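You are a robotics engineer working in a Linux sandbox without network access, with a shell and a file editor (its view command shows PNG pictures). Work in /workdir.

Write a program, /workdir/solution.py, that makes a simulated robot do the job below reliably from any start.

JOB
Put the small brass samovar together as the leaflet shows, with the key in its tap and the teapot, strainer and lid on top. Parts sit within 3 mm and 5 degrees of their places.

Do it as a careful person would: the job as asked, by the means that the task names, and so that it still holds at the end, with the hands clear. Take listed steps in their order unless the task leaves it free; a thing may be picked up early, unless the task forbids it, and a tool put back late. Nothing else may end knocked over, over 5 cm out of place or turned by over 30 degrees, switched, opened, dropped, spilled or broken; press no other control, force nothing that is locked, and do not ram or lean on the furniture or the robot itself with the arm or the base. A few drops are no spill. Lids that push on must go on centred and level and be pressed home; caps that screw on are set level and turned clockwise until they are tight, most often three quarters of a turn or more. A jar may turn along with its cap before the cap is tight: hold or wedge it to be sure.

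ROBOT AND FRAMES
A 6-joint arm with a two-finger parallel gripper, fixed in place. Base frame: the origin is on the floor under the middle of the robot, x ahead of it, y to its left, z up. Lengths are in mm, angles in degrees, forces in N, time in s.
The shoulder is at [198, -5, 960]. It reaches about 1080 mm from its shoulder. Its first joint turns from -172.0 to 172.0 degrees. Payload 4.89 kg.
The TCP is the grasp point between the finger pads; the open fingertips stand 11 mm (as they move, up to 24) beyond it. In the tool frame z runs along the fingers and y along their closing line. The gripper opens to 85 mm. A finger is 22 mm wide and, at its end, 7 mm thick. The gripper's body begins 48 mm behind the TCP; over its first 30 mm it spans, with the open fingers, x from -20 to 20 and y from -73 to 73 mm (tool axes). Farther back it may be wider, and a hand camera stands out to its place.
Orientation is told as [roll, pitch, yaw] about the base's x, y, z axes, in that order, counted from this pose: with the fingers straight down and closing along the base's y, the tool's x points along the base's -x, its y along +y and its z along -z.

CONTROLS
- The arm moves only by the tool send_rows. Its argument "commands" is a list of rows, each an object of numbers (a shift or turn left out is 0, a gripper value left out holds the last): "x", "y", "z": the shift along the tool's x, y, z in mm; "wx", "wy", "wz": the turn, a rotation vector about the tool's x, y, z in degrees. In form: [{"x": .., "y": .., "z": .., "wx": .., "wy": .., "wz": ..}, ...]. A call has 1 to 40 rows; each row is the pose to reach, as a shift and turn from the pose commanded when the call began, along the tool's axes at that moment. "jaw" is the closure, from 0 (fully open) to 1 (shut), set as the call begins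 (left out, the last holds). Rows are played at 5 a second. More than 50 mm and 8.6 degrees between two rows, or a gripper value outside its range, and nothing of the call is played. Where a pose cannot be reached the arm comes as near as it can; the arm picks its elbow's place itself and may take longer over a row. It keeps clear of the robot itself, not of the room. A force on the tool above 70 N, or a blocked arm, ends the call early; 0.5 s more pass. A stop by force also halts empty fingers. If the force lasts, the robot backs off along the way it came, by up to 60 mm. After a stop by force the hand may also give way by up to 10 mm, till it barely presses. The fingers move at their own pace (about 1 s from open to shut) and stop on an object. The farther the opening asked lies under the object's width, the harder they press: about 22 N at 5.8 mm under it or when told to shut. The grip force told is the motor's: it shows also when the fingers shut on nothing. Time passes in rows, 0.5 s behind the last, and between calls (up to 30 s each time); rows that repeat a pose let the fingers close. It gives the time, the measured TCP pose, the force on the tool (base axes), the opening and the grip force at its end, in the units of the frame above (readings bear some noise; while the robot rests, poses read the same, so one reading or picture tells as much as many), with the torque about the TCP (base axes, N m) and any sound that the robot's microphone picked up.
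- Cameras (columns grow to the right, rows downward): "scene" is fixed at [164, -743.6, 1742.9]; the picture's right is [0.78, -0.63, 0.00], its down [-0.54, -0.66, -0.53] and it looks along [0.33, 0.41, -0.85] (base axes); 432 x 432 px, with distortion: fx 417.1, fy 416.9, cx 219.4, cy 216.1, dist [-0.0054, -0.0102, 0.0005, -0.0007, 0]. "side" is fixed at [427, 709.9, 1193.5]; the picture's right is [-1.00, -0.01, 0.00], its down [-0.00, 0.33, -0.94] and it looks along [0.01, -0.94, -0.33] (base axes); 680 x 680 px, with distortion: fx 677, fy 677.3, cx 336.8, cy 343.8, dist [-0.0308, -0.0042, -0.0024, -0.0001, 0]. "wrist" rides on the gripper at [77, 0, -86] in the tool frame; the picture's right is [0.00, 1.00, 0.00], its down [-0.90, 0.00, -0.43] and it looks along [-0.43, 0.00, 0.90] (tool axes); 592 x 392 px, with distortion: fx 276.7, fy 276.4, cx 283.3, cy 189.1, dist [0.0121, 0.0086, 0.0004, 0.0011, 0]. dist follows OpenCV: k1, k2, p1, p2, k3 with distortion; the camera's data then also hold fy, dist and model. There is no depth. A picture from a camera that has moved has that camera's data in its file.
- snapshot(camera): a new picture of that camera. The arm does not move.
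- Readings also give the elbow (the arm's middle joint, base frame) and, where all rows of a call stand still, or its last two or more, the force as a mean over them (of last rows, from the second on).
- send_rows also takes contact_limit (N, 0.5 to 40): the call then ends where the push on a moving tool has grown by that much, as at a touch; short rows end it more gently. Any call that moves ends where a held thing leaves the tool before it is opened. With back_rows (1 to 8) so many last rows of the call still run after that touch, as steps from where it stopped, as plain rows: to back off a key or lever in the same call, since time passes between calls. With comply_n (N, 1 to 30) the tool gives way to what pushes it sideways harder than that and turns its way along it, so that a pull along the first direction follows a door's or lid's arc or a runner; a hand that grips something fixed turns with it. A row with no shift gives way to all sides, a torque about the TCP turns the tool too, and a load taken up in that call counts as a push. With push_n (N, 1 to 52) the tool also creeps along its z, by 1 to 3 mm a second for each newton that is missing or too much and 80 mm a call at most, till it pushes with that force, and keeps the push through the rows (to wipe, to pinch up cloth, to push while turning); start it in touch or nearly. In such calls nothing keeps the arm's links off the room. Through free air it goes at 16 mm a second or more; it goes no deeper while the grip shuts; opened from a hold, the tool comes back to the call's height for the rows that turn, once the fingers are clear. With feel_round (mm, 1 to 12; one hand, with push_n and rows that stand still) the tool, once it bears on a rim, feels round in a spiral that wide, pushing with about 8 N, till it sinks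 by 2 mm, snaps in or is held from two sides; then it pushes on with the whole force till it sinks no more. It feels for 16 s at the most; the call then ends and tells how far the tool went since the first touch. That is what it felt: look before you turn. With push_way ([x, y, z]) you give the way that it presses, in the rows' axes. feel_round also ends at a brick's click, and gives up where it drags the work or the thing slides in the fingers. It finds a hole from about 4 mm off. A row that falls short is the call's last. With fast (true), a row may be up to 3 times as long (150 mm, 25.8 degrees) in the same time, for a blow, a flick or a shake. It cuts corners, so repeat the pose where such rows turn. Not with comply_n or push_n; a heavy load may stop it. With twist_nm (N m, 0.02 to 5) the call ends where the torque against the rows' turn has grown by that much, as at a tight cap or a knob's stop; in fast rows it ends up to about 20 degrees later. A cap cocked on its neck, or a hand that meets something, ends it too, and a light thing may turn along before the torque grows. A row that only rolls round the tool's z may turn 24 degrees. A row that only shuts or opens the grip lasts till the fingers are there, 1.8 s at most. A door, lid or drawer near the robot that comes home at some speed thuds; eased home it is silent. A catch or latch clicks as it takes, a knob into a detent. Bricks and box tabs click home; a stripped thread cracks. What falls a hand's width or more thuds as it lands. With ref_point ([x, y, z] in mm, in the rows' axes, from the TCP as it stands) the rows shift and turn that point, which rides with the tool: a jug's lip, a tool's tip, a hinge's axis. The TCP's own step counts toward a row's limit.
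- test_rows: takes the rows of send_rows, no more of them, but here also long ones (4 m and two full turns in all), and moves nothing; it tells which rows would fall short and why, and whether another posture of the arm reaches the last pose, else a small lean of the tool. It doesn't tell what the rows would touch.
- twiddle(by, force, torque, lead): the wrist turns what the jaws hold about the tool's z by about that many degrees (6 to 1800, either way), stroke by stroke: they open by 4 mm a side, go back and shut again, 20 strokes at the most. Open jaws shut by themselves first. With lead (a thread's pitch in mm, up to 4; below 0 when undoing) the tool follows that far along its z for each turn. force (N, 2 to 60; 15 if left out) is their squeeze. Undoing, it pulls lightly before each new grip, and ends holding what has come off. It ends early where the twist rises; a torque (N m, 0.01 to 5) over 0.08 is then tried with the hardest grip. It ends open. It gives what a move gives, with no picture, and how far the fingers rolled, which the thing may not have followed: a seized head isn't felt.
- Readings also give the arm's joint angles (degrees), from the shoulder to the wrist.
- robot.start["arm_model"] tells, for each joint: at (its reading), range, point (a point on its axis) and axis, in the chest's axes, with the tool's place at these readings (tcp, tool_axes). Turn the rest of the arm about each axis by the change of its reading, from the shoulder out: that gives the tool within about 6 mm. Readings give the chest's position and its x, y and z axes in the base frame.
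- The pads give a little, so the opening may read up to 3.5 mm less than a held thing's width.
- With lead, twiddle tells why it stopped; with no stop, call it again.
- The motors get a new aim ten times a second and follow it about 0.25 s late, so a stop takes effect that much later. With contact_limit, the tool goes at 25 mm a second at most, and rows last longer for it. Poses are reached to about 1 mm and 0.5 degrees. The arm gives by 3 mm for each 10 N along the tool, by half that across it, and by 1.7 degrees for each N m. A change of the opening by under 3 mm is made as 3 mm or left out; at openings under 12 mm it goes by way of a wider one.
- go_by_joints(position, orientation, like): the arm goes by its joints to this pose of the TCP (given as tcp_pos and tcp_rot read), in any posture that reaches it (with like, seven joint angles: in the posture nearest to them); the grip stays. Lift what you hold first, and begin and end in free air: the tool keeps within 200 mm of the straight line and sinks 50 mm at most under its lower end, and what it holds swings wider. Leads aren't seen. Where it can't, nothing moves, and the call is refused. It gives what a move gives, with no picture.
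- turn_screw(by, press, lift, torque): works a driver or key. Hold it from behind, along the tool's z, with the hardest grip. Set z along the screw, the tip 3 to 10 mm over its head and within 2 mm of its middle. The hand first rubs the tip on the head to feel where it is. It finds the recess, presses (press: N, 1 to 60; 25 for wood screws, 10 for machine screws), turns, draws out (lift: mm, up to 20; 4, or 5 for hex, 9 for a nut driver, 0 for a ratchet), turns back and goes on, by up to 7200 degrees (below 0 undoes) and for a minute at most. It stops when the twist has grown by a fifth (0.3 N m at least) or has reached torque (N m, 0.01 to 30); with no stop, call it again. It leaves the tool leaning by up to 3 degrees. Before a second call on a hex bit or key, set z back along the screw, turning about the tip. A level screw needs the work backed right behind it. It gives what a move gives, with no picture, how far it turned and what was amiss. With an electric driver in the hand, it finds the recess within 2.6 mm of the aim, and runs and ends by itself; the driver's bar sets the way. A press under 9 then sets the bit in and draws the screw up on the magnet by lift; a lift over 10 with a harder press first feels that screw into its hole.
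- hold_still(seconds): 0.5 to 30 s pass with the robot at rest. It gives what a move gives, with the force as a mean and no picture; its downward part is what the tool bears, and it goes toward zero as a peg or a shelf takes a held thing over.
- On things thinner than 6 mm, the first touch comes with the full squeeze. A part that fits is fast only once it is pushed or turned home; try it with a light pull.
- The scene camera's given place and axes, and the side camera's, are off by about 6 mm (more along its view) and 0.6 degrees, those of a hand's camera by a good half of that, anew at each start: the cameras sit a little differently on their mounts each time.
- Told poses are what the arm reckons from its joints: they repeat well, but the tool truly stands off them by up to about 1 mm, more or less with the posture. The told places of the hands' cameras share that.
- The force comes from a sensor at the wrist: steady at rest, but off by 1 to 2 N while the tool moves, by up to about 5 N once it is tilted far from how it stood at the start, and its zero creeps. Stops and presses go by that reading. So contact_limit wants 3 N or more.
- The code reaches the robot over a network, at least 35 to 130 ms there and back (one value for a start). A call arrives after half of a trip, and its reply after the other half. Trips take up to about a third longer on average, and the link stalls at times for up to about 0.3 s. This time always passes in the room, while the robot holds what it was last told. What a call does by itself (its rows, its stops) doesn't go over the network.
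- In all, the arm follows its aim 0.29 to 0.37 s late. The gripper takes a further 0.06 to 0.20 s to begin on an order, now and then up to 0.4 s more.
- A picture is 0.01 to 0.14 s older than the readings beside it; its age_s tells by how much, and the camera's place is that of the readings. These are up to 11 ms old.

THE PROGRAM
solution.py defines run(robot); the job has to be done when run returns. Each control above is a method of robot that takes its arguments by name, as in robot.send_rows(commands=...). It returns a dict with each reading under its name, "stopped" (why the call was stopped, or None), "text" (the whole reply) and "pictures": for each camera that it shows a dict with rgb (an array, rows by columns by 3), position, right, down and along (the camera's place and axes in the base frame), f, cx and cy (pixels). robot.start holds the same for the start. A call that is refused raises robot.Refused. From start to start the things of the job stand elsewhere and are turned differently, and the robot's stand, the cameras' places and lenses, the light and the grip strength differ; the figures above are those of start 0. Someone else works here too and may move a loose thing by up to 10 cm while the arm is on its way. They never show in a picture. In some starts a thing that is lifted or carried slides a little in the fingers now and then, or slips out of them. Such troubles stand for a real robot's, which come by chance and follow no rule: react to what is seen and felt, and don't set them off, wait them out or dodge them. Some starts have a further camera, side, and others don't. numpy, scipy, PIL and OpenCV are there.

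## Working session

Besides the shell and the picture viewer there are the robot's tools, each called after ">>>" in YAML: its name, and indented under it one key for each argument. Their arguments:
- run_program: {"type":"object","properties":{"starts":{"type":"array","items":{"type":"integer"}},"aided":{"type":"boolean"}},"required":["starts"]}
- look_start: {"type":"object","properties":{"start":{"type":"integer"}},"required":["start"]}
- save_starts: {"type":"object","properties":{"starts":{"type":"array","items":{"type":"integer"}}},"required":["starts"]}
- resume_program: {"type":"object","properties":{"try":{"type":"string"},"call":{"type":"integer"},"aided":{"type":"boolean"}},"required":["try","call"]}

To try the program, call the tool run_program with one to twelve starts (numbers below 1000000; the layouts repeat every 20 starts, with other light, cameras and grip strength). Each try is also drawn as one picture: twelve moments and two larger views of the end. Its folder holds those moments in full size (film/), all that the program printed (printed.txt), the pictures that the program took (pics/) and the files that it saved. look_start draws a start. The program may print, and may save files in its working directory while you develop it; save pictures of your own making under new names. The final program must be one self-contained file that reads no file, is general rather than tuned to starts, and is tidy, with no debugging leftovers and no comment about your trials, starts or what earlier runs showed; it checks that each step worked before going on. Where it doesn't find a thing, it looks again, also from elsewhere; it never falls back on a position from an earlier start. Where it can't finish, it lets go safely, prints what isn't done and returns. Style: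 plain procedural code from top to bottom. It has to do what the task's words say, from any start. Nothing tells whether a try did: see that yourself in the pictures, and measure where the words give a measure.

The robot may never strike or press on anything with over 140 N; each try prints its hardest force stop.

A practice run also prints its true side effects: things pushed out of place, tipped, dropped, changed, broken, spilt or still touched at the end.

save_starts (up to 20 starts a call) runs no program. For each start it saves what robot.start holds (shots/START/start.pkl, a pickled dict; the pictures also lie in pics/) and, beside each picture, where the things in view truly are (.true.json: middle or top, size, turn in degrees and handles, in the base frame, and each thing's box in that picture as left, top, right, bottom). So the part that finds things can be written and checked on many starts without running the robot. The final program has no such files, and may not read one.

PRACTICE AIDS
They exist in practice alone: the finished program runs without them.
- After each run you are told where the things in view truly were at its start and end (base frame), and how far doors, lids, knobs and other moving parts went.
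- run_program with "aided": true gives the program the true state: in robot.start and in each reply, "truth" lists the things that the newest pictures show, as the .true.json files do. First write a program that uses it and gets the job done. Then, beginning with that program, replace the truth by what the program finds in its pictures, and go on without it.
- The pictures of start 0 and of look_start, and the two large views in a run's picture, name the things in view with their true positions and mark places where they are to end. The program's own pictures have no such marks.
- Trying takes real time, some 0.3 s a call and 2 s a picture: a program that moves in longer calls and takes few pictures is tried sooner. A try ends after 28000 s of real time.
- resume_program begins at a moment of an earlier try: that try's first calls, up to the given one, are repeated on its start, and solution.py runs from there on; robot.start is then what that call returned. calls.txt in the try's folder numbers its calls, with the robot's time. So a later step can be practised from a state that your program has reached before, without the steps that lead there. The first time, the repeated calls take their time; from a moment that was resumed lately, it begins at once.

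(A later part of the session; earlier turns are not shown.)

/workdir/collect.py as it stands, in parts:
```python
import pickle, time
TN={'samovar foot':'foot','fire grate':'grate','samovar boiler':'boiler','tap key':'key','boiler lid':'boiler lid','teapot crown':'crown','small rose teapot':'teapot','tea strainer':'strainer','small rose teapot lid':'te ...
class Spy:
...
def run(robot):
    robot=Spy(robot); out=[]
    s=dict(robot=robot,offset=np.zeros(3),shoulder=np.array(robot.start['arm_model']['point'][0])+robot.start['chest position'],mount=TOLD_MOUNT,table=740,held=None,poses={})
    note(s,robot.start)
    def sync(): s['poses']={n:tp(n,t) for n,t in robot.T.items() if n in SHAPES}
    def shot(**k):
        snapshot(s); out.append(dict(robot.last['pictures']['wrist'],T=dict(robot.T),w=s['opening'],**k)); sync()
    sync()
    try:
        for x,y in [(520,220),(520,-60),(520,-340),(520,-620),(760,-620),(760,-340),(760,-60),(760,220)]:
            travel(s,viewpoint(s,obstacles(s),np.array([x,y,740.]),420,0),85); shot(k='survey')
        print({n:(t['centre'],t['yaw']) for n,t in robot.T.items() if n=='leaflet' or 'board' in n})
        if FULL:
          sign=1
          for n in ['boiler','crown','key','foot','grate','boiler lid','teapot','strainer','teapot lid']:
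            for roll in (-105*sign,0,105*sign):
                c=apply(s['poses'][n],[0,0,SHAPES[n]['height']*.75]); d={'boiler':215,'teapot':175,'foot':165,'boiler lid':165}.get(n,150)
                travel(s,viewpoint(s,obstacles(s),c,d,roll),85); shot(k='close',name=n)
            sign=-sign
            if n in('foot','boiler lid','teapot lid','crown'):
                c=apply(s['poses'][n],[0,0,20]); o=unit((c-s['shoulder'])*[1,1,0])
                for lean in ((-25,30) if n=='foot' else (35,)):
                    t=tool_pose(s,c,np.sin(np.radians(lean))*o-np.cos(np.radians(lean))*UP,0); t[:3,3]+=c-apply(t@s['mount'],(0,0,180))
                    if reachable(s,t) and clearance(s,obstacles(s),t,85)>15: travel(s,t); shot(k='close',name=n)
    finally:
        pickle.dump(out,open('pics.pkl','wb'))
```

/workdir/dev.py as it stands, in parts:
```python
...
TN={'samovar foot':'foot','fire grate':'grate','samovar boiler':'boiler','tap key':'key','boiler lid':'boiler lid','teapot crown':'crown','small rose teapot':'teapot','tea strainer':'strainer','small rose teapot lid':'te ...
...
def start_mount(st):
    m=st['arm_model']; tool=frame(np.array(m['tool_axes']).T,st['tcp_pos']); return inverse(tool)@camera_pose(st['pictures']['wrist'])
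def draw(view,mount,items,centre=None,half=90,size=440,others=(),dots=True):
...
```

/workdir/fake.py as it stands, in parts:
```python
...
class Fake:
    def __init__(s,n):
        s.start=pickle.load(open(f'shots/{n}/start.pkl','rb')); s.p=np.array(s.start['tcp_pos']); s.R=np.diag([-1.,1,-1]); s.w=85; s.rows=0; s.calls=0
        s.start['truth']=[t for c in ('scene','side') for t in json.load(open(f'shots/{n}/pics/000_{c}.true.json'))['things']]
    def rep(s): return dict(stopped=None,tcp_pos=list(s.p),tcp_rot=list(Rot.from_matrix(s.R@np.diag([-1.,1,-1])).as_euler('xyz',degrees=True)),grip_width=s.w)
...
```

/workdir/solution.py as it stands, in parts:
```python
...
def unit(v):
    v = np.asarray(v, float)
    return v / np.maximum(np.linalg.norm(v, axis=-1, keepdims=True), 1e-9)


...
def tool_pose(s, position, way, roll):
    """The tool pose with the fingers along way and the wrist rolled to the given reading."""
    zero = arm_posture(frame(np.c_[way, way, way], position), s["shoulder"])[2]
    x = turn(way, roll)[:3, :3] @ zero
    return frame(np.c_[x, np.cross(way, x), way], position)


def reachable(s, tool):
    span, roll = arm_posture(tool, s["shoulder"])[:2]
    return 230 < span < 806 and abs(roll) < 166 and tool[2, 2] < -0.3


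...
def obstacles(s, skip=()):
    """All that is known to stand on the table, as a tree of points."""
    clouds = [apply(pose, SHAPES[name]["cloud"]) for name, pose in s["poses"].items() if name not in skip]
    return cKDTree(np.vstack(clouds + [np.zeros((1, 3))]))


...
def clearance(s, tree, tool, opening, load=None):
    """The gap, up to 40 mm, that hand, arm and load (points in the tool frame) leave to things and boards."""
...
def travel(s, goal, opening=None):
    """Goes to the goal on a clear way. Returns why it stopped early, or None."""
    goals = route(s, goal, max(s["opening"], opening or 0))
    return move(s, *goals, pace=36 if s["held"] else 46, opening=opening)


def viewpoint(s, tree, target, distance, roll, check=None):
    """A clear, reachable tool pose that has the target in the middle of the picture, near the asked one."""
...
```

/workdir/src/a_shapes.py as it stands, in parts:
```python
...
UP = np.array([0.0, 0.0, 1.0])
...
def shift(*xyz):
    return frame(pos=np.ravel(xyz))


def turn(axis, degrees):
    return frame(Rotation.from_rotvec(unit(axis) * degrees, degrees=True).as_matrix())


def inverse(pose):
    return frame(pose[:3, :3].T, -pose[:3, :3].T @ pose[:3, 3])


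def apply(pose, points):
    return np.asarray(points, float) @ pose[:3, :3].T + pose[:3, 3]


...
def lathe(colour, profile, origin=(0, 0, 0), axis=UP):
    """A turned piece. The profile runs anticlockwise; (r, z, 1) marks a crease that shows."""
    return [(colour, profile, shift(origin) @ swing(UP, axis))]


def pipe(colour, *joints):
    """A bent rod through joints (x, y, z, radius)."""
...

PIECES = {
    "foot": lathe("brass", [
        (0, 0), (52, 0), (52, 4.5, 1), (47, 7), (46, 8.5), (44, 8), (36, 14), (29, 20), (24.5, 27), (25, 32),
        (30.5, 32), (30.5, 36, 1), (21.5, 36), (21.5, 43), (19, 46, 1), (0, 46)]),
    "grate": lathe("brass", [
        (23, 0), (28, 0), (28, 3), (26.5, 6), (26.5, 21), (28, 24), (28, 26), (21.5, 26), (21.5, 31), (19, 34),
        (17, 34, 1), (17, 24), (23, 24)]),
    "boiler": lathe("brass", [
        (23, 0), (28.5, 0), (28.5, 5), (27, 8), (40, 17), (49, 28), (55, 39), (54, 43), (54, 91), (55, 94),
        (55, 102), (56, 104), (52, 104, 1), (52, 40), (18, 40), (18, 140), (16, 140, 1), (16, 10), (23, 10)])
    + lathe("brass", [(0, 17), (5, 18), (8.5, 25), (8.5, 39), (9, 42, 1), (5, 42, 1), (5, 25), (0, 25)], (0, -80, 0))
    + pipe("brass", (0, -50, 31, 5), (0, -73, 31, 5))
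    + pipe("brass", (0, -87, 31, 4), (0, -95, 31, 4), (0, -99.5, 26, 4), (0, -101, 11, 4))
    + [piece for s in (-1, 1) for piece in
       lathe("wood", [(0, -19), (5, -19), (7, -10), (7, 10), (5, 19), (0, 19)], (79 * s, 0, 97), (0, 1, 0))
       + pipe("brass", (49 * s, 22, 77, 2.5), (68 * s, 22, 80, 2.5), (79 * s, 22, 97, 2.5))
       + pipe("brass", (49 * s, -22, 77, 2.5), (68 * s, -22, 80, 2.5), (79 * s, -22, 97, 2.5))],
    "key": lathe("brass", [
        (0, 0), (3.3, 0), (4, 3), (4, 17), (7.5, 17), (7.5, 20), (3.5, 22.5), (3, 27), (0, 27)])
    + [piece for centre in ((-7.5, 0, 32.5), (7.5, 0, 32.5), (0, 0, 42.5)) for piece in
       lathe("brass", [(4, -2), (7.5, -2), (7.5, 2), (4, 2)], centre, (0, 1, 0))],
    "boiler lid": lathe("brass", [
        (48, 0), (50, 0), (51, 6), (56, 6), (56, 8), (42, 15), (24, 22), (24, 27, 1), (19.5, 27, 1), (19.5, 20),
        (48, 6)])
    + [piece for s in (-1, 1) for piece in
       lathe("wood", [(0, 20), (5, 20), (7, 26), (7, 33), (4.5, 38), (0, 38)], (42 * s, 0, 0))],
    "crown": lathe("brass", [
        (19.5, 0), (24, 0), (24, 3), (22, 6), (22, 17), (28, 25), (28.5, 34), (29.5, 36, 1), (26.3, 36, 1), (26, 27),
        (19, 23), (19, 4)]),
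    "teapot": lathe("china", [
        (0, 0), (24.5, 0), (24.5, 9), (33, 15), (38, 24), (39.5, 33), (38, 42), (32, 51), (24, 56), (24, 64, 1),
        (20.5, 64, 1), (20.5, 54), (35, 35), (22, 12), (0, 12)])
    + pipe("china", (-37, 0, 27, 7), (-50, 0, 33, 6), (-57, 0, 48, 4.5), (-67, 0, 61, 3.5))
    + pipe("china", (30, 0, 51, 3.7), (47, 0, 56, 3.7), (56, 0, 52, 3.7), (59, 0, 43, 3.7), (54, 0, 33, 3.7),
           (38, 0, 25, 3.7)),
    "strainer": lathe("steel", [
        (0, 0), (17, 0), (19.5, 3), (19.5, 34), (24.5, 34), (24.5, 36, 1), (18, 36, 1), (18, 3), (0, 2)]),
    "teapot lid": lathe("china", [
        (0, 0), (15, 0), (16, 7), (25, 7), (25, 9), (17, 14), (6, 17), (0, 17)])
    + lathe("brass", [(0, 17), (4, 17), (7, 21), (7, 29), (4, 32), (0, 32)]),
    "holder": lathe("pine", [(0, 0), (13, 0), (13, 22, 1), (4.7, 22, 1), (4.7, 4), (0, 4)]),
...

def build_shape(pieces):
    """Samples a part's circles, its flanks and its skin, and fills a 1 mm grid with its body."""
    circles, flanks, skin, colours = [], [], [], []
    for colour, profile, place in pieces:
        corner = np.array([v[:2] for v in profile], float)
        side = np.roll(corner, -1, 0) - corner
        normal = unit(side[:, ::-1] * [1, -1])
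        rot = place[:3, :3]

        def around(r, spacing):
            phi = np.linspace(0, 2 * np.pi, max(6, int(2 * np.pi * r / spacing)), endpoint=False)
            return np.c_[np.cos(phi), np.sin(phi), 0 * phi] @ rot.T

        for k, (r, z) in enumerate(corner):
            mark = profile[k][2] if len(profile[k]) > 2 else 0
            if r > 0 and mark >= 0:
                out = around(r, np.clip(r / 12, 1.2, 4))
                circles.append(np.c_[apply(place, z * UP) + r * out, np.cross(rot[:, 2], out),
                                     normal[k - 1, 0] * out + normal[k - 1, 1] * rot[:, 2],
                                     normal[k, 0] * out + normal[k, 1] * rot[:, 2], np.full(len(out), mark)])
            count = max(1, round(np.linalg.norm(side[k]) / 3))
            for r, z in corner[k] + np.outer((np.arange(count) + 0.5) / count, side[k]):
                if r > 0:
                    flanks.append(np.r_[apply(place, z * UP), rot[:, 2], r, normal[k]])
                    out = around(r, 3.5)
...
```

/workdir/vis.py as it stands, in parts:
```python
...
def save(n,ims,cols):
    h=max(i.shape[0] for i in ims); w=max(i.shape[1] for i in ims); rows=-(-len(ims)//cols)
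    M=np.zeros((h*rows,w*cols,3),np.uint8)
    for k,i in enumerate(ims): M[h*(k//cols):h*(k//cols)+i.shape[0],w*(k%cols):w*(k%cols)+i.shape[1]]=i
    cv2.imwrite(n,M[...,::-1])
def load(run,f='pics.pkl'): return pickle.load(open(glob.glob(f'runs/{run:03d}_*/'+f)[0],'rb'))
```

View /workdir/v/a.png

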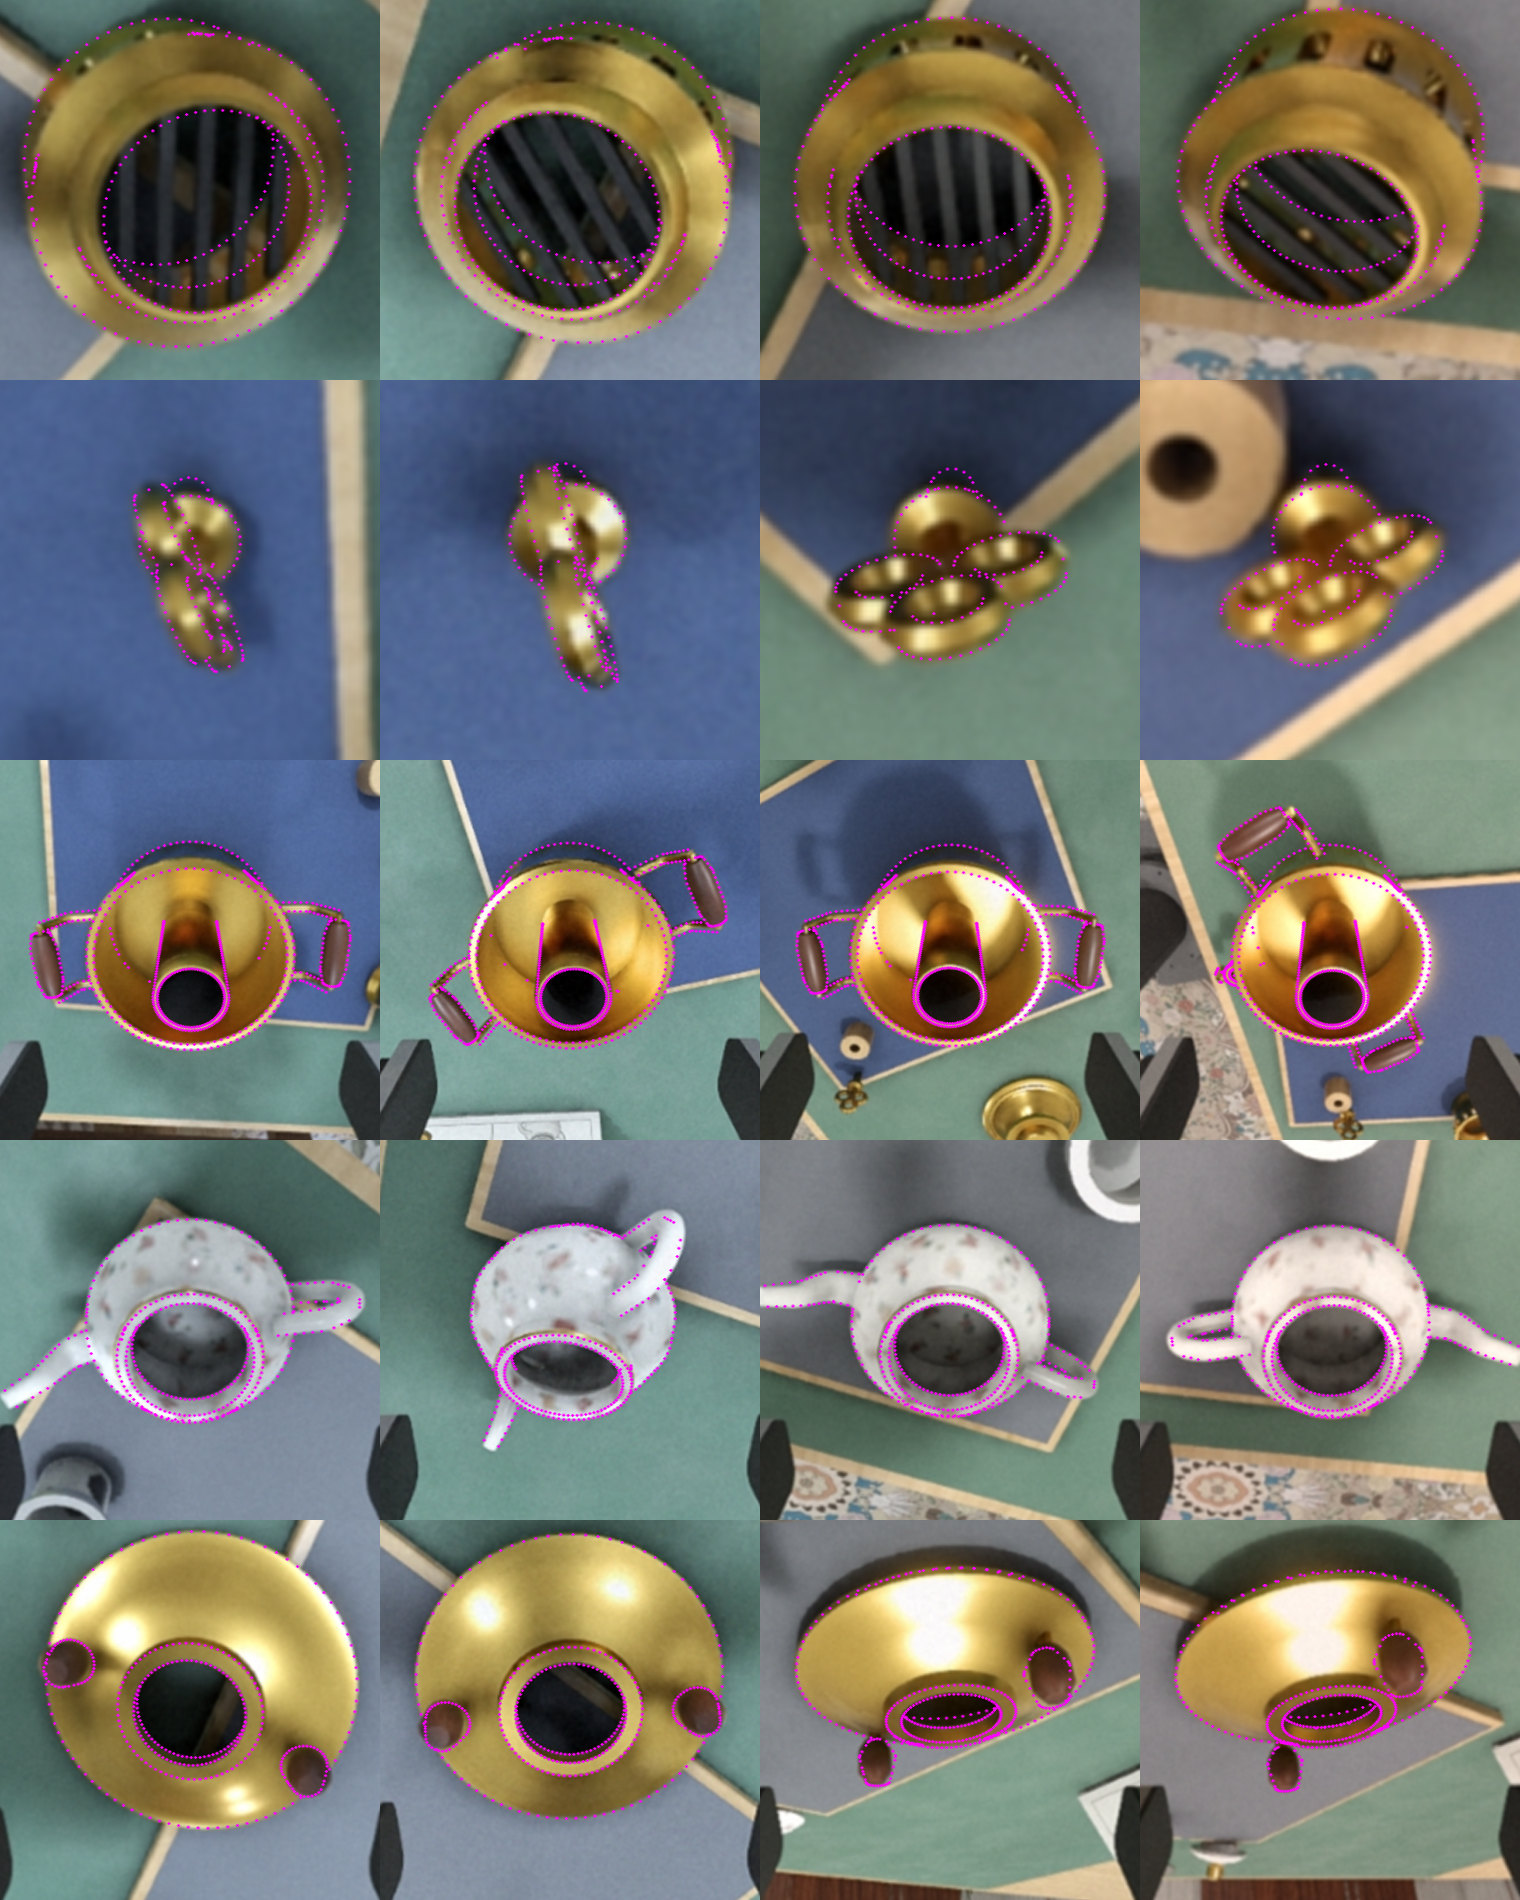

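```bash
cd /workdir; python3 - <<'E'
s=open('src/a_shapes.py').read()
a=s.index('PIECES = {'); b=s.index('def build_shape')
s=s[:a]+'''PIECES = {
    "foot": lathe("brass", [
        (0, 0), (51.5, 0), (52.2, 5.8, 1), (47, 8.5), (44, 9), (29, 20), (24.5, 27), (25, 31), (30.3, 31),
        (31.2, 36, 1), (22.2, 36), (22.2, 41.5), (19.6, 46, 1), (0, 46)]),
    "grate": lathe("brass", [
        (0, 0), (28.5, 0), (28.5, 3), (27, 6), (27, 20), (28.4, 22), (28.4, 26, 1), (22.2, 26), (22.2, 29.5), (19.6, 34),
        (17.8, 34, 1), (17.8, 30), (0, 30)]),
    "boiler": lathe("brass", [
        (0, 0), (28.5, 0), (28.5, 5), (27, 8), (40, 17), (49, 28), (54.5, 39), (53.5, 43), (53.5, 91), (54.7, 94),
        (54.9, 104.8, 1), (51.1, 104.8, 1), (51, 40), (17.2, 40), (17.2, 140), (15.1, 140, 1), (15.1, 10), (0, 10)])
    + lathe("brass", [(0, 17), (6, 18), (7.5, 25), (8.5, 39), (9.1, 41.2, 1), (5.1, 41.2, 1), (5, 25), (0, 25)],
            (0, -80, 0))
    + pipe("brass", (0, -50, 31, 5), (0, -73, 31, 5))
    + pipe("brass", (0, -87, 31, 4), (0, -95, 31, 4), (0, -99.5, 26, 4), (0, -101, 11, 4))
    + [piece for s in (-1, 1) for piece in
       lathe("wood", [(0, -18), (4.7, -18), (6.8, -10), (6.8, 10), (4.7, 18), (0, 18)], (79 * s, 0, 97), (0, 1, 0))
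       + pipe("brass", (49 * s, 22, 77, 2.5), (68 * s, 22, 80, 2.5), (79 * s, 22, 97, 2.5))
       + pipe("brass", (49 * s, -22, 77, 2.5), (68 * s, -22, 80, 2.5), (79 * s, -22, 97, 2.5))],
    "key": lathe("brass", [
        (0, 0), (3.2, 0), (3.8, 3), (4, 17), (7, 17), (7.5, 19.7), (4, 22.6), (3.1, 27), (0, 27)])
    + [piece for centre in ((-7.5, 0, 32.5), (7.5, 0, 32.5), (0, 0, 42.5)) for piece in
       lathe("brass", [(3.6, 0), (5, -2), (6.5, -1.8), (7.5, 0), (6.5, 1.8), (5, 2)], centre, (0, 1, 0))],
    "boiler lid": lathe("brass", [
        (47.7, 0), (50, 0), (51, 6), (55.7, 6.3), (56.3, 9.5, 1), (42.7, 16), (24.5, 21.5), (24.3, 27, 1),
        (18.6, 27, 1), (18.6, 20, -1), (47, 6)])
    + [piece for s in (-1, 1) for piece in
       lathe("wood", [(0, 20), (4.2, 20), (7.2, 26.5), (6.4, 33), (4.6, 38), (0, 38)], (42 * s, 0, 0))],
    "crown": lathe("brass", [
        (19.1, 0), (23.5, 0), (23.5, 3), (22.2, 6), (22, 17), (27.4, 25), (29.3, 33.5), (30.2, 36, 1), (27.1, 36, 1),
        (25.4, 27), (19.3, 25.6)]),
    "teapot": lathe("china", [
        (0, 0), (24.3, 0), (24.5, 9), (33.4, 15), (38.8, 23.6), (40.7, 32), (39.1, 41.4), (32.5, 51.4), (24, 56),
        (24.3, 64, 1), (21.2, 64, 1), (20.4, 55), (35, 35), (22, 12), (0, 12)])
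    + pipe("china", (-37, 0, 27, 7), (-50, 0, 33, 6), (-57, 0, 48, 4.5), (-69, 0, 63, 3.5))
    + pipe("china", (30, 0, 51, 3.7), (47, 0, 57, 3.7), (57, 0, 52.5, 3.7), (60, 0, 43, 3.7), (55, 0, 33, 3.7),
           (38, 0, 25, 3.7)),
    "strainer": lathe("steel", [
        (0, 0), (16.7, 0), (19.6, 3.5), (19.8, 34), (24.2, 34), (24.7, 36, 1), (18.4, 36, 1), (18, 3), (0, 2)]),
    "teapot lid": lathe("china", [
        (0, 0), (15, 0), (16, 7), (24.7, 7), (25.2, 8.8), (17.4, 14.5), (6, 17), (0, 17)])
    + lathe("brass", [(0, 17), (4, 17), (6.9, 20.7), (7.1, 29), (3.8, 32), (0, 32)]),
    "holder": lathe("pine", [(0, 0), (13, 0), (13, 22, 1), (4.7, 22, 1), (4.7, 4), (0, 4)]),
}


'''+s[b:]
s=s.replace('''            if r > 0 and mark >= 0:
''','''            convex = normal[k - 1] @ side[k] < 0
            if r > 0 and mark >= 0 and convex:
''')
open('src/a_shapes.py','w').write(s)
E
export OMP_NUM_THREADS=1 OPENBLAS_NUM_THREADS=1; time timeout 550 python3 ba.py "(3,2.5,2.5,2,2,2,1.5,1.5)" 0.5 | tail -n 22
cat > t8.py <<'E'
from dev import *
for r in (5,7):
    P=load(r); print([(i,p.get('k'),p.get('name') or p.get('n')) for i,p in enumerate(P)]); print(P[3].keys())
E
python3 t8.py
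```

```text
1.5 {'boiler': 0.68, 'crown': 0.71, 'key': 0.56, 'foot': 0.72, 'grate': 0.7, 'boiler lid': 0.71, 'teapot': 0.69, 'strainer': 0.87, 'teapot lid': 0.8}
20 [-3.04 -3.65 -1.83 -0.2  -0.02  0.06]
23 [-1.34 -0.99  8.32  0.25  0.4  -0.01]
25 [-0.1  -4.44 -5.95 -0.31  0.14  0.18]
26 [-5.51 -1.68  4.54  0.09  0.19  0.25]
29 [1.95 0.42 2.4  0.19 0.17 0.14]
30 [ 1.2   0.55 -0.85 -0.61  0.05  0.04]
foot (0, 0), (51.3, 0), (52.2, 5.9, 1), (47, 8.5), (44, 9), (29, 20), (24.5, 27), (25, 31), (29.9, 31), (31.2, 36.1, 1), (22, 36), (22.2, 41.4), (19.6, 46, 1), (0, 46)
grate (0, -0), (28.5, -0), (28.6, 3), (27, 6), (27, 20), (28.2, 22.1), (28.8, 25.7, 1), (22.2, 26), (22.3, 29.4), (19.7, 34), (17.9, 34, 1), (17.8, 30), (0, 30)
boiler (0, 0), (28.5, 0), (28.5, 5), (27, 8), (40, 17), (49, 28), (54.7, 39.1), (52.8, 43), (53.7, 91), (54.4, 94), (54.8, 105.1, 1), (51.1, 104.8, 1), (51, 40), (18, 40), (17.1, 140), (15.1, 140, 1), (15.1, 10), (0, 10)
boiler (0, 17), (6.2, 17.9), (7.2, 25), (8.4, 39), (9.1, 41.1, 1), (5, 41.1, 1), (5, 25), (0, 25)
boiler (0, -18), (4.7, -17.8), (6.7, -10), (6.8, 10), (4.7, 17.9), (0, 18)
key (0, 0), (3.2, 0), (4, 3), (4, 17), (6.7, 17.1), (7.5, 19.7), (4, 22.6), (3.1, 27), (0, 27)
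key (3.6, 0), (5.2, -2), (6.5, -2), (7.5, 0), (6.6, 1.7), (5.6, 2)
boiler lid (47.6, -0), (49.9, 0), (51, 6), (55.7, 6.3), (56.3, 9.9, 1), (42.7, 16), (24.1, 21.5), (24.1, 26.9, 1), (18.6, 27, 1), (18.6, 20, -1), (47, 6)
boiler lid (0, 20), (4, 20.1), (7.3, 26.4), (5.9, 32.9), (4.7, 38), (0, 38)
crown (19.2, 0), (23.5, 0), (23.5, 3), (22.2, 6), (22, 17), (27.2, 25), (29.4, 33.5), (30.2, 36, 1), (27.2, 36, 1), (25.4, 27), (19.5, 26)
teapot (0, 0), (24.2, 0), (24.5, 9), (33.5, 15), (38.8, 23.6), (40.7, 31.8), (39.1, 41.3), (32.5, 51.4), (23.7, 56), (24.3, 64, 1), (21.2, 64, 1), (20.3, 55.1), (35, 35), (22, 12), (0, 12)
strainer (0, 0), (16.6, 0), (19.6, 3.6), (19.9, 34), (24, 34.1), (24.7, 36, 1), (18.4, 36, 1), (18, 3), (0, 2)
teapot lid (0, 0), (15, 0), (16, 7), (24.7, 7.1), (25.2, 8.8), (17.4, 14.5), (6, 17), (0, 17)
teapot lid (0, 17), (4, 17), (6.8, 20.7), (7.1, 29), (3.8, 32), (0, 32)
holder (0, 0), (13, 0), (13, 22, 1), (4.7, 22, 1), (4.7, 4), (0, 4)
[(0, None, None), (1, 'above', 'fire grate'), (2, 'held', 'fire grate'), (3, 'level', 'fire grate'), (4, 'level90', 'fire grate'), (5, 'under', 'fire grate'), (6, None, None), (7, 'above', 'boiler'), (8, 'held', 'boiler'), (9, 'level', 'boiler'), (10, 'level90', 'boiler'), (11, 'under', 'boiler'), (12, None, None), (13, 'above', 'tap key'), (14, 'held', 'tap key'), (15, 'level', 'tap key'), (16, 'level90', 'tap key'), (17, 'under', 'tap key'), (18, None, None), (19, 'above', 'boiler lid'), (20, 'held', 'boiler lid'), (21, 'level', 'boiler lid'), (22, 'level90', 'boiler lid'), (23, 'under', 'boiler lid'), (24, None, None), (25, 'above', 'teapot crown'), (26, 'held', 'teapot crown'), (27, 'level', 'teapot crown'), (28, 'level90', 'teapot crown'), (29, 'under', 'teapot crown'), (30, None, None), (31, 'above', 'teapot'), (32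, 'held', 'teapot'), (33, 'level', 'teapot'), (34, 'level90', 'teapot'), (35, 'under', 'teapot'), (36, None, None), (37, 'above', 'tea strainer'), (38, 'held', 'tea strainer'), (39, 'level', 'tea strainer'), (40, 'level90', 'tea strainer'), (41, 'under', 'tea strainer'), (42, None, None), (43, 'above', 'teapot lid'), (44, 'held', 'teapot lid'), (45, 'level', 'teapot lid'), (46, 'level90', 'teapot lid'), (47, 'under', 'teapot lid'), (48, None, None), (49, 'above', 'foot'), (50, 'held', 'foot'), (51, 'level', 'foot'), (52, 'level90', 'foot'), (53, 'under', 'foot')]
dict_keys(['position', 'right', 'down', 'along', 'f', 'cx', 'cy', 'fy', 'dist', 'model', 'age_s', 'rgb', 'name', 'k', 'cam', 'p', 'R', 'w', 'T'])
[(0, None, None), (1, 'high', 'fire grate'), (2, 'above', 'fire grate'), (3, 'held', 'fire grate'), (4, 'hover', 'fire grate'), (5, 'placed', 'fire grate'), (6, 'after', 'fire grate'), (7, 'ring', 'fire grate'), (8, 'ring', 'fire grate'), (9, 'ring', 'fire grate'), (10, None, None), (11, 'high', 'boiler'), (12, 'above', 'boiler'), (13, 'held', 'boiler'), (14, 'hover', 'boiler'), (15, 'placed', 'boiler'), (16, 'after', 'boiler'), (17, 'ring', 'boiler'), (18, 'ring', 'boiler'), (19, 'ring', 'boiler'), (20, None, None), (21, 'high', 'tap key'), (22, 'above', 'tap key'), (23, 'held', 'tap key'), (24, 'hover', 'tap key'), (25, 'placed', 'tap key'), (26, 'after', 'tap key'), (27, None, None), (28, 'high', 'boiler lid'), (29, 'above', 'boiler lid'), (30, 'held', 'boiler lid'), (31, 'hover', 'boiler lid'), (32, 'placed', 'boiler lid'), (33, 'after', 'boiler lid'), (34, 'ring', 'boiler lid'), (35, 'ring', 'boiler lid'), (36, 'ring', 'boiler lid'), (37, None, None), (38, 'high', 'teapot crown'), (39, 'above', 'teapot crown'), (40, 'held', 'teapot crown'), (41, 'hover', 'teapot crown'),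 (42, 'placed', 'teapot crown'), (43, 'after', 'teapot crown'), (44, 'ring', 'teapot crown'), (45, 'ring', 'teapot crown'), (46, 'ring', 'teapot crown'), (47, None, None), (48, 'high', 'teapot'), (49, 'above', 'teapot'), (50, 'held', 'teapot'), (51, 'hover', 'teapot'), (52, 'placed', 'teapot'), (53, 'after', 'teapot'), (54, 'ring', 'teapot'), (55, 'ring', 'teapot'), (56, 'ring', 'teapot'), (57, None, None), (58, 'high', 'tea strainer'), (59, 'above', 'tea strainer'), (60, 'held', 'tea strainer'), (61, 'hover', 'tea strainer'), (62, 'placed', 'tea strainer'), (63, 'after', 'tea strainer'), (64, 'ring', 'tea strainer'), (65, 'ring', 'tea strainer'), (66, 'ring', 'tea strainer'), (67, None, None), (68, 'high', 'teapot lid'), (69, 'above', 'teapot lid'), (70, 'held', 'teapot lid'), (71, 'hover', 'teapot lid'), (72, 'placed', 'teapot lid'), (73, 'after', 'teapot lid'), (74, 'ring', 'teapot lid'), (75, 'ring', 'teapot lid'), (76, 'ring', 'teapot lid')]
dict_keys(['position', 'right', 'down', 'along', 'f', 'cx', 'cy', 'fy', 'dist', 'model', 'age_s', 'rgb', 'name', 'k', 'cam', 'p', 'R', 'w', 'T'])
real	0m14.392s
user	0m13.492s
sys	0m1.363s
```

```bash
cd /workdir; cat > t9.py <<'E'
from dev import *
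import json
im=np.full((1000,1500,3),255,np.uint8)
col=dict(zip(PIECES,[(0,0,0),(255,0,0),(255,140,0),(255,0,255),(150,100,0),(0,160,0),(0,0,255),(120,120,120),(0,200,200)]))
f=lambda p:(int(600-p[1]),int(1150-p[0]))
for n in range(20):
    st=pickle.load(open(f'shots/{n}/start.pkl','rb'))
    T={}
    for c in ('scene','side','wrist'):
        try:
            for t in json.load(open(f'shots/{n}/pics/000_{c}.true.json'))['things']: T[TN.get(t['name'],t['name'])]=t
        except FileNotFoundError: pass
    L=T['samovar leaflet']; Lp=shift(L['centre'][0],L['centre'][1],740)@turn(UP,L['yaw'])
    a,b=apply(Lp,[(-210,-96,0),(210,-96,0)]); cv2.line(im,f(a),f(b),(200,200,200),1)
    gaps={k:round(-96-apply(inverse(Lp),T[k]['centre'])[1]) for k in col if k in T and abs(apply(inverse(Lp),T[k]['centre'])[0])<260}
    print(n,st['tcp_pos'],np.round(np.array(st['arm_model']['point'][0])+st['chest position']),'missing',[k for k in col if k not in T],{k:v for k,v in gaps.items() if v<140},{k:T[k]['tilt'] for k in col if k in T and T[k]['tilt']>2})
    for k in col:
        if k in T: cv2.circle(im,f(T[k]['centre']),6,col[k],-1); cv2.putText(im,str(n),np.add(f(T[k]['centre']),(6,4)),0,.4,col[k])
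for x in range(200,1200,100): cv2.putText(im,str(x),f((x,590)),0,.5,(0,0,0))
for y in range(-800,600,100): cv2.putText(im,str(y),f((170,y)),0,.5,(0,0,0))
save('v/a.png',[im],1)
E
python3 t9.py
```

```text
Traceback (most recent call last):
  File "/workdir/t9.py", line 13, in <module>
    L=T['samovar leaflet']; Lp=shift(L['centre'][0],L['centre'][1],740)@turn(UP,L['yaw'])
      ~^^^^^^^^^^^^^^^^^^^
KeyError: 'samovar leaflet'
```

View /workdir/v/a.png

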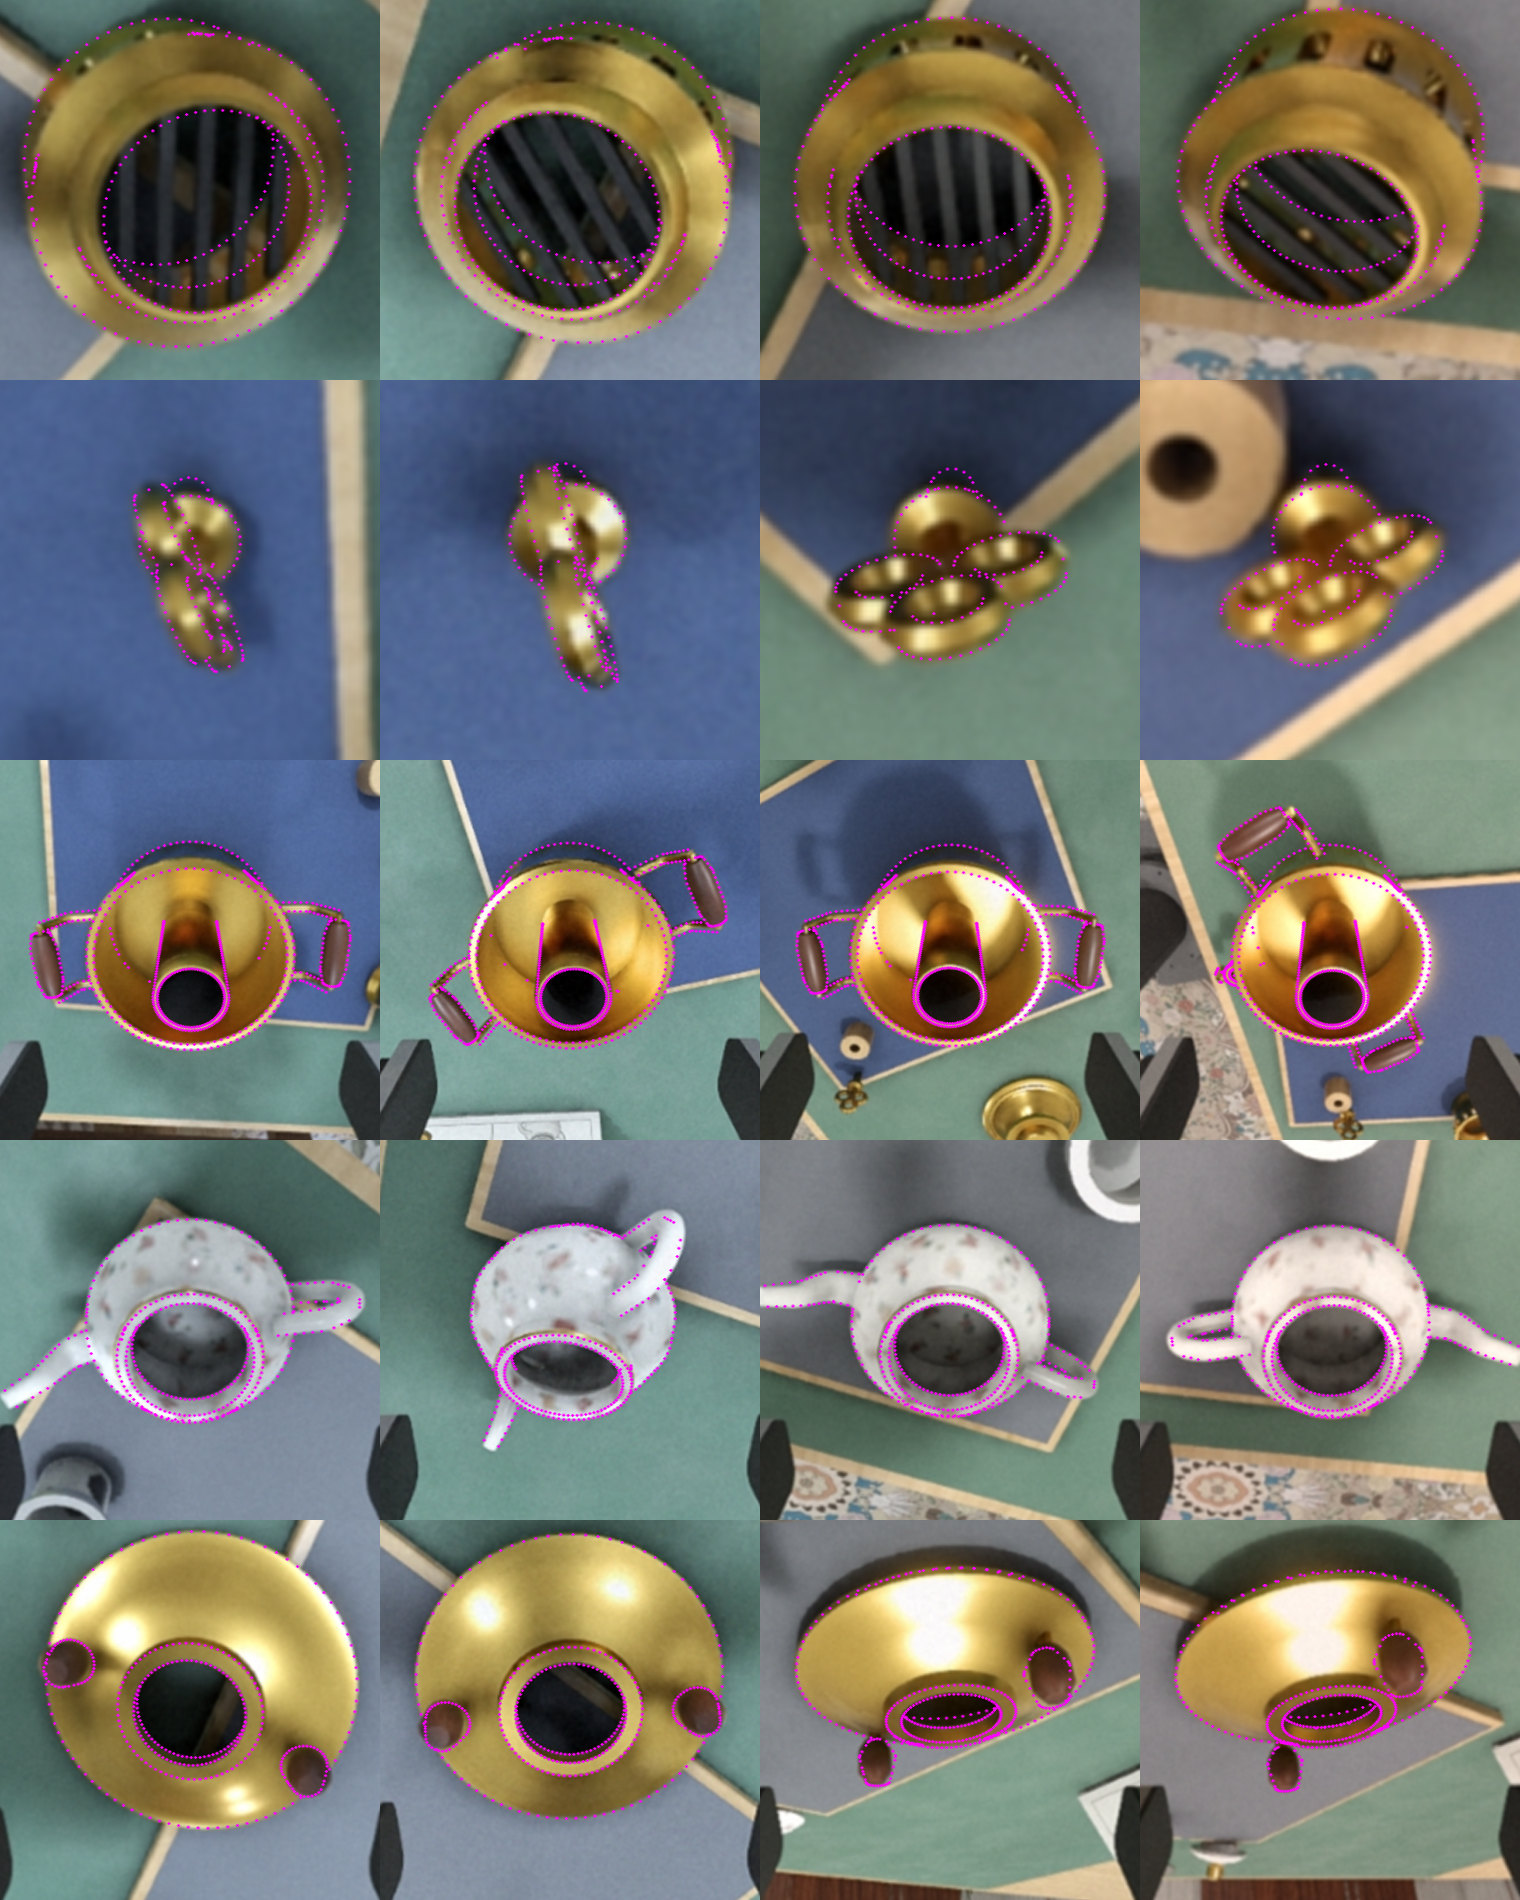

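```bash
cd /workdir; python3 - <<'E'
s=open('t9.py').read()
a=s.index("    L=T['samovar"); b=s.index("    print(n,")
s=s[:a]+"    gaps={}\n"+s[b:]
open('t9.py','w').write(s)
E
python3 t9.py && python3 -c "
import cv2; i=cv2.imread('/workdir/v/a.png'); cv2.imwrite('/workdir/v/a.png',i[280:,200:1450])"
```

```text
0 [178.7, -469.2, 1023.7] [ 60.  -0. 960.] missing [] {} {'grate': 14, 'teapot lid': 25}
1 [453.7, -298.6, 1075.8] [ 60.  -0. 960.] missing [] {} {'grate': 13, 'crown': 15}
2 [367.5, -357.7, 1077.3] [ 60.  -0. 960.] missing [] {} {}
3 [213.9, -601.1, 1084.4] [ 60.   0. 960.] missing [] {} {'grate': 15, 'boiler lid': 9, 'crown': 21}
4 [287.3, -389.1, 1065.9] [ 60.   0. 960.] missing [] {} {}
5 [222.7, -581.4, 1084.8] [ 60.   0. 960.] missing [] {} {'crown': 15, 'teapot lid': 21}
6 [559.1, -51.1, 1083.1] [ 60.  -0. 960.] missing [] {} {'grate': 15, 'crown': 16, 'teapot': 22}
7 [267.0, -472.4, 1012.7] [ 60.   0. 960.] missing [] {} {'grate': 14, 'boiler lid': 10, 'crown': 19}
8 [413.4, -137.2, 995.5] [ 60.  -0. 960.] missing [] {} {'strainer': 18}
9 [514.7, 142.3, 1071.5] [ 60.   0. 960.] missing [] {} {'grate': 14, 'crown': 20, 'strainer': 21}
10 [533.2, 173.0, 1066.3] [ 60.  -0. 960.] missing [] {} {'crown': 23}
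11 [366.7, -368.7, 1003.9] [ 60.  -0. 960.] missing [] {} {'teapot': 22}
12 [545.4, 127.9, 1007.2] [ 60.   0. 960.] missing [] {} {'crown': 14}
13 [537.5, -326.7, 1052.6] [ 60.   0. 960.] missing [] {} {'crown': 21}
14 [420.9, -184.8, 1027.4] [ 60.   0. 960.] missing [] {} {'crown': 16}
15 [222.7, -446.8, 993.8] [ 60.   0. 960.] missing [] {} {'strainer': 20}
16 [309.3, -563.1, 1071.0] [ 60.   0. 960.] missing [] {} {'crown': 15}
17 [557.7, 58.6, 1011.7] [ 60.   0. 960.] missing [] {} {}
18 [641.1, -23.2, 1050.4] [ 60.   0. 960.] missing [] {} {}
19 [483.8, -328.3, 1028.7] [ 60.   0. 960.] missing [] {} {'grate': 13, 'crown': 14}
```

View /workdir/v/a.png

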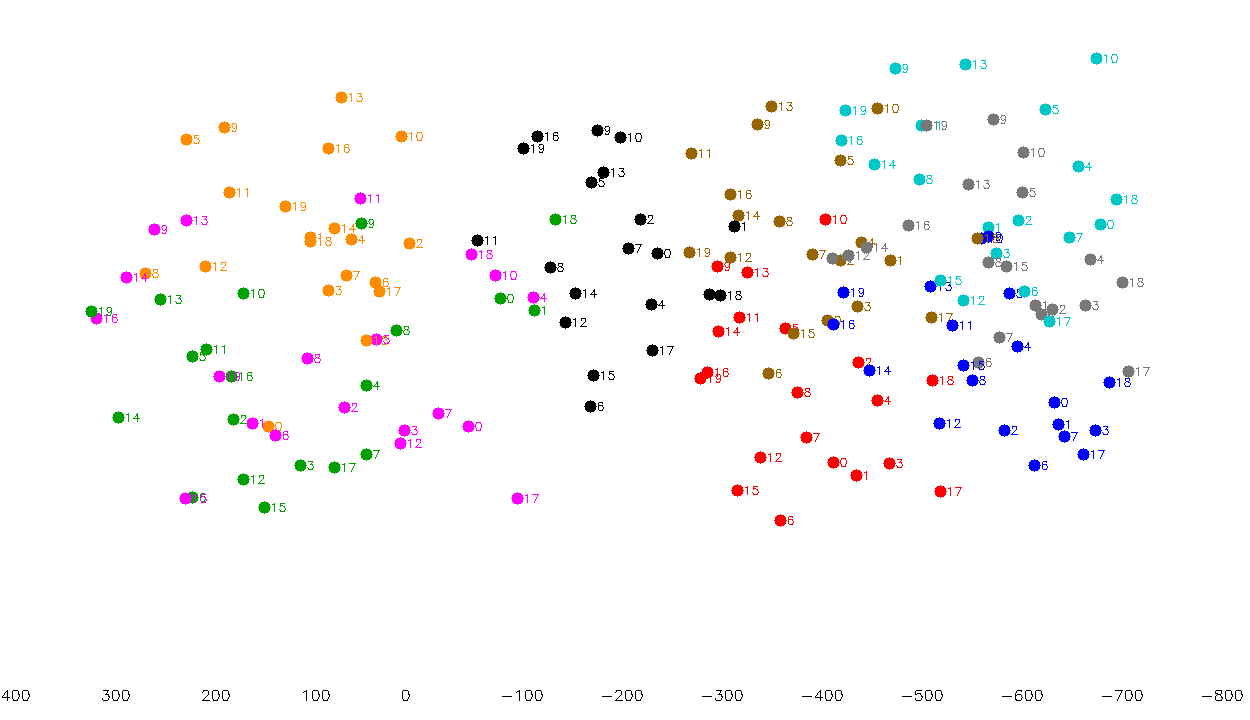

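```bash
cd /workdir; python3 - <<'E'
s=open('collect.py').read()
a=s.index("        for x,y in"); b=s.index("    finally")
s=s[:a]+'''        for x,y in [(500,250),(500,-40),(500,-330),(500,-620),(770,-620),(770,-330),(770,-40),(770,250)]:
            travel(s,viewpoint(s,obstacles(s),np.array([x,y,740.]),455,0),85); shot(k='survey'); print(np.round(s['tool'][:3,3]),end='') if robot.start['tcp_pos'][0]<180 else 0
        c=apply(s['poses']['foot'],[0,0,30]); o=unit((c-s['shoulder'])*[1,1,0])
        for roll,d in ((0,300),(-115,170),(0,170),(115,170)):
            c=apply(s['poses']['foot'],[0,0,30]); travel(s,viewpoint(s,obstacles(s),c,d,roll),85); shot(k='close',name='foot')
        for lean in (28,-22):
            c=apply(s['poses']['foot'],[0,0,30])
            t=tool_pose(s,c,np.sin(np.radians(lean))*o-np.cos(np.radians(lean))*UP,0); t[:3,3]+=c-apply(t@s['mount'],(0,0,190))
            if reachable(s,t) and clearance(s,obstacles(s),t,85)>15: travel(s,t); shot(k='close',name='foot')
'''+s[b:]
open('collect2.py','w').write(s)
E
cat src/[a-y]_*.py collect2.py > solution.py; mkdir -p /tmp/f; python3 fake.py 0 10; rm -f pics.pkl
```

```text
[ 385.  221. 1064.][ 390.    6. 1064.][ 425. -238. 1064.][ 449. -512. 1064.][ 692. -530. 1064.][ 672. -262. 1064.][ 654.  -11. 1064.][ 652.  231. 1064.]0 14 29.8 0.7
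10 14 27.200000000000003 0.6
```

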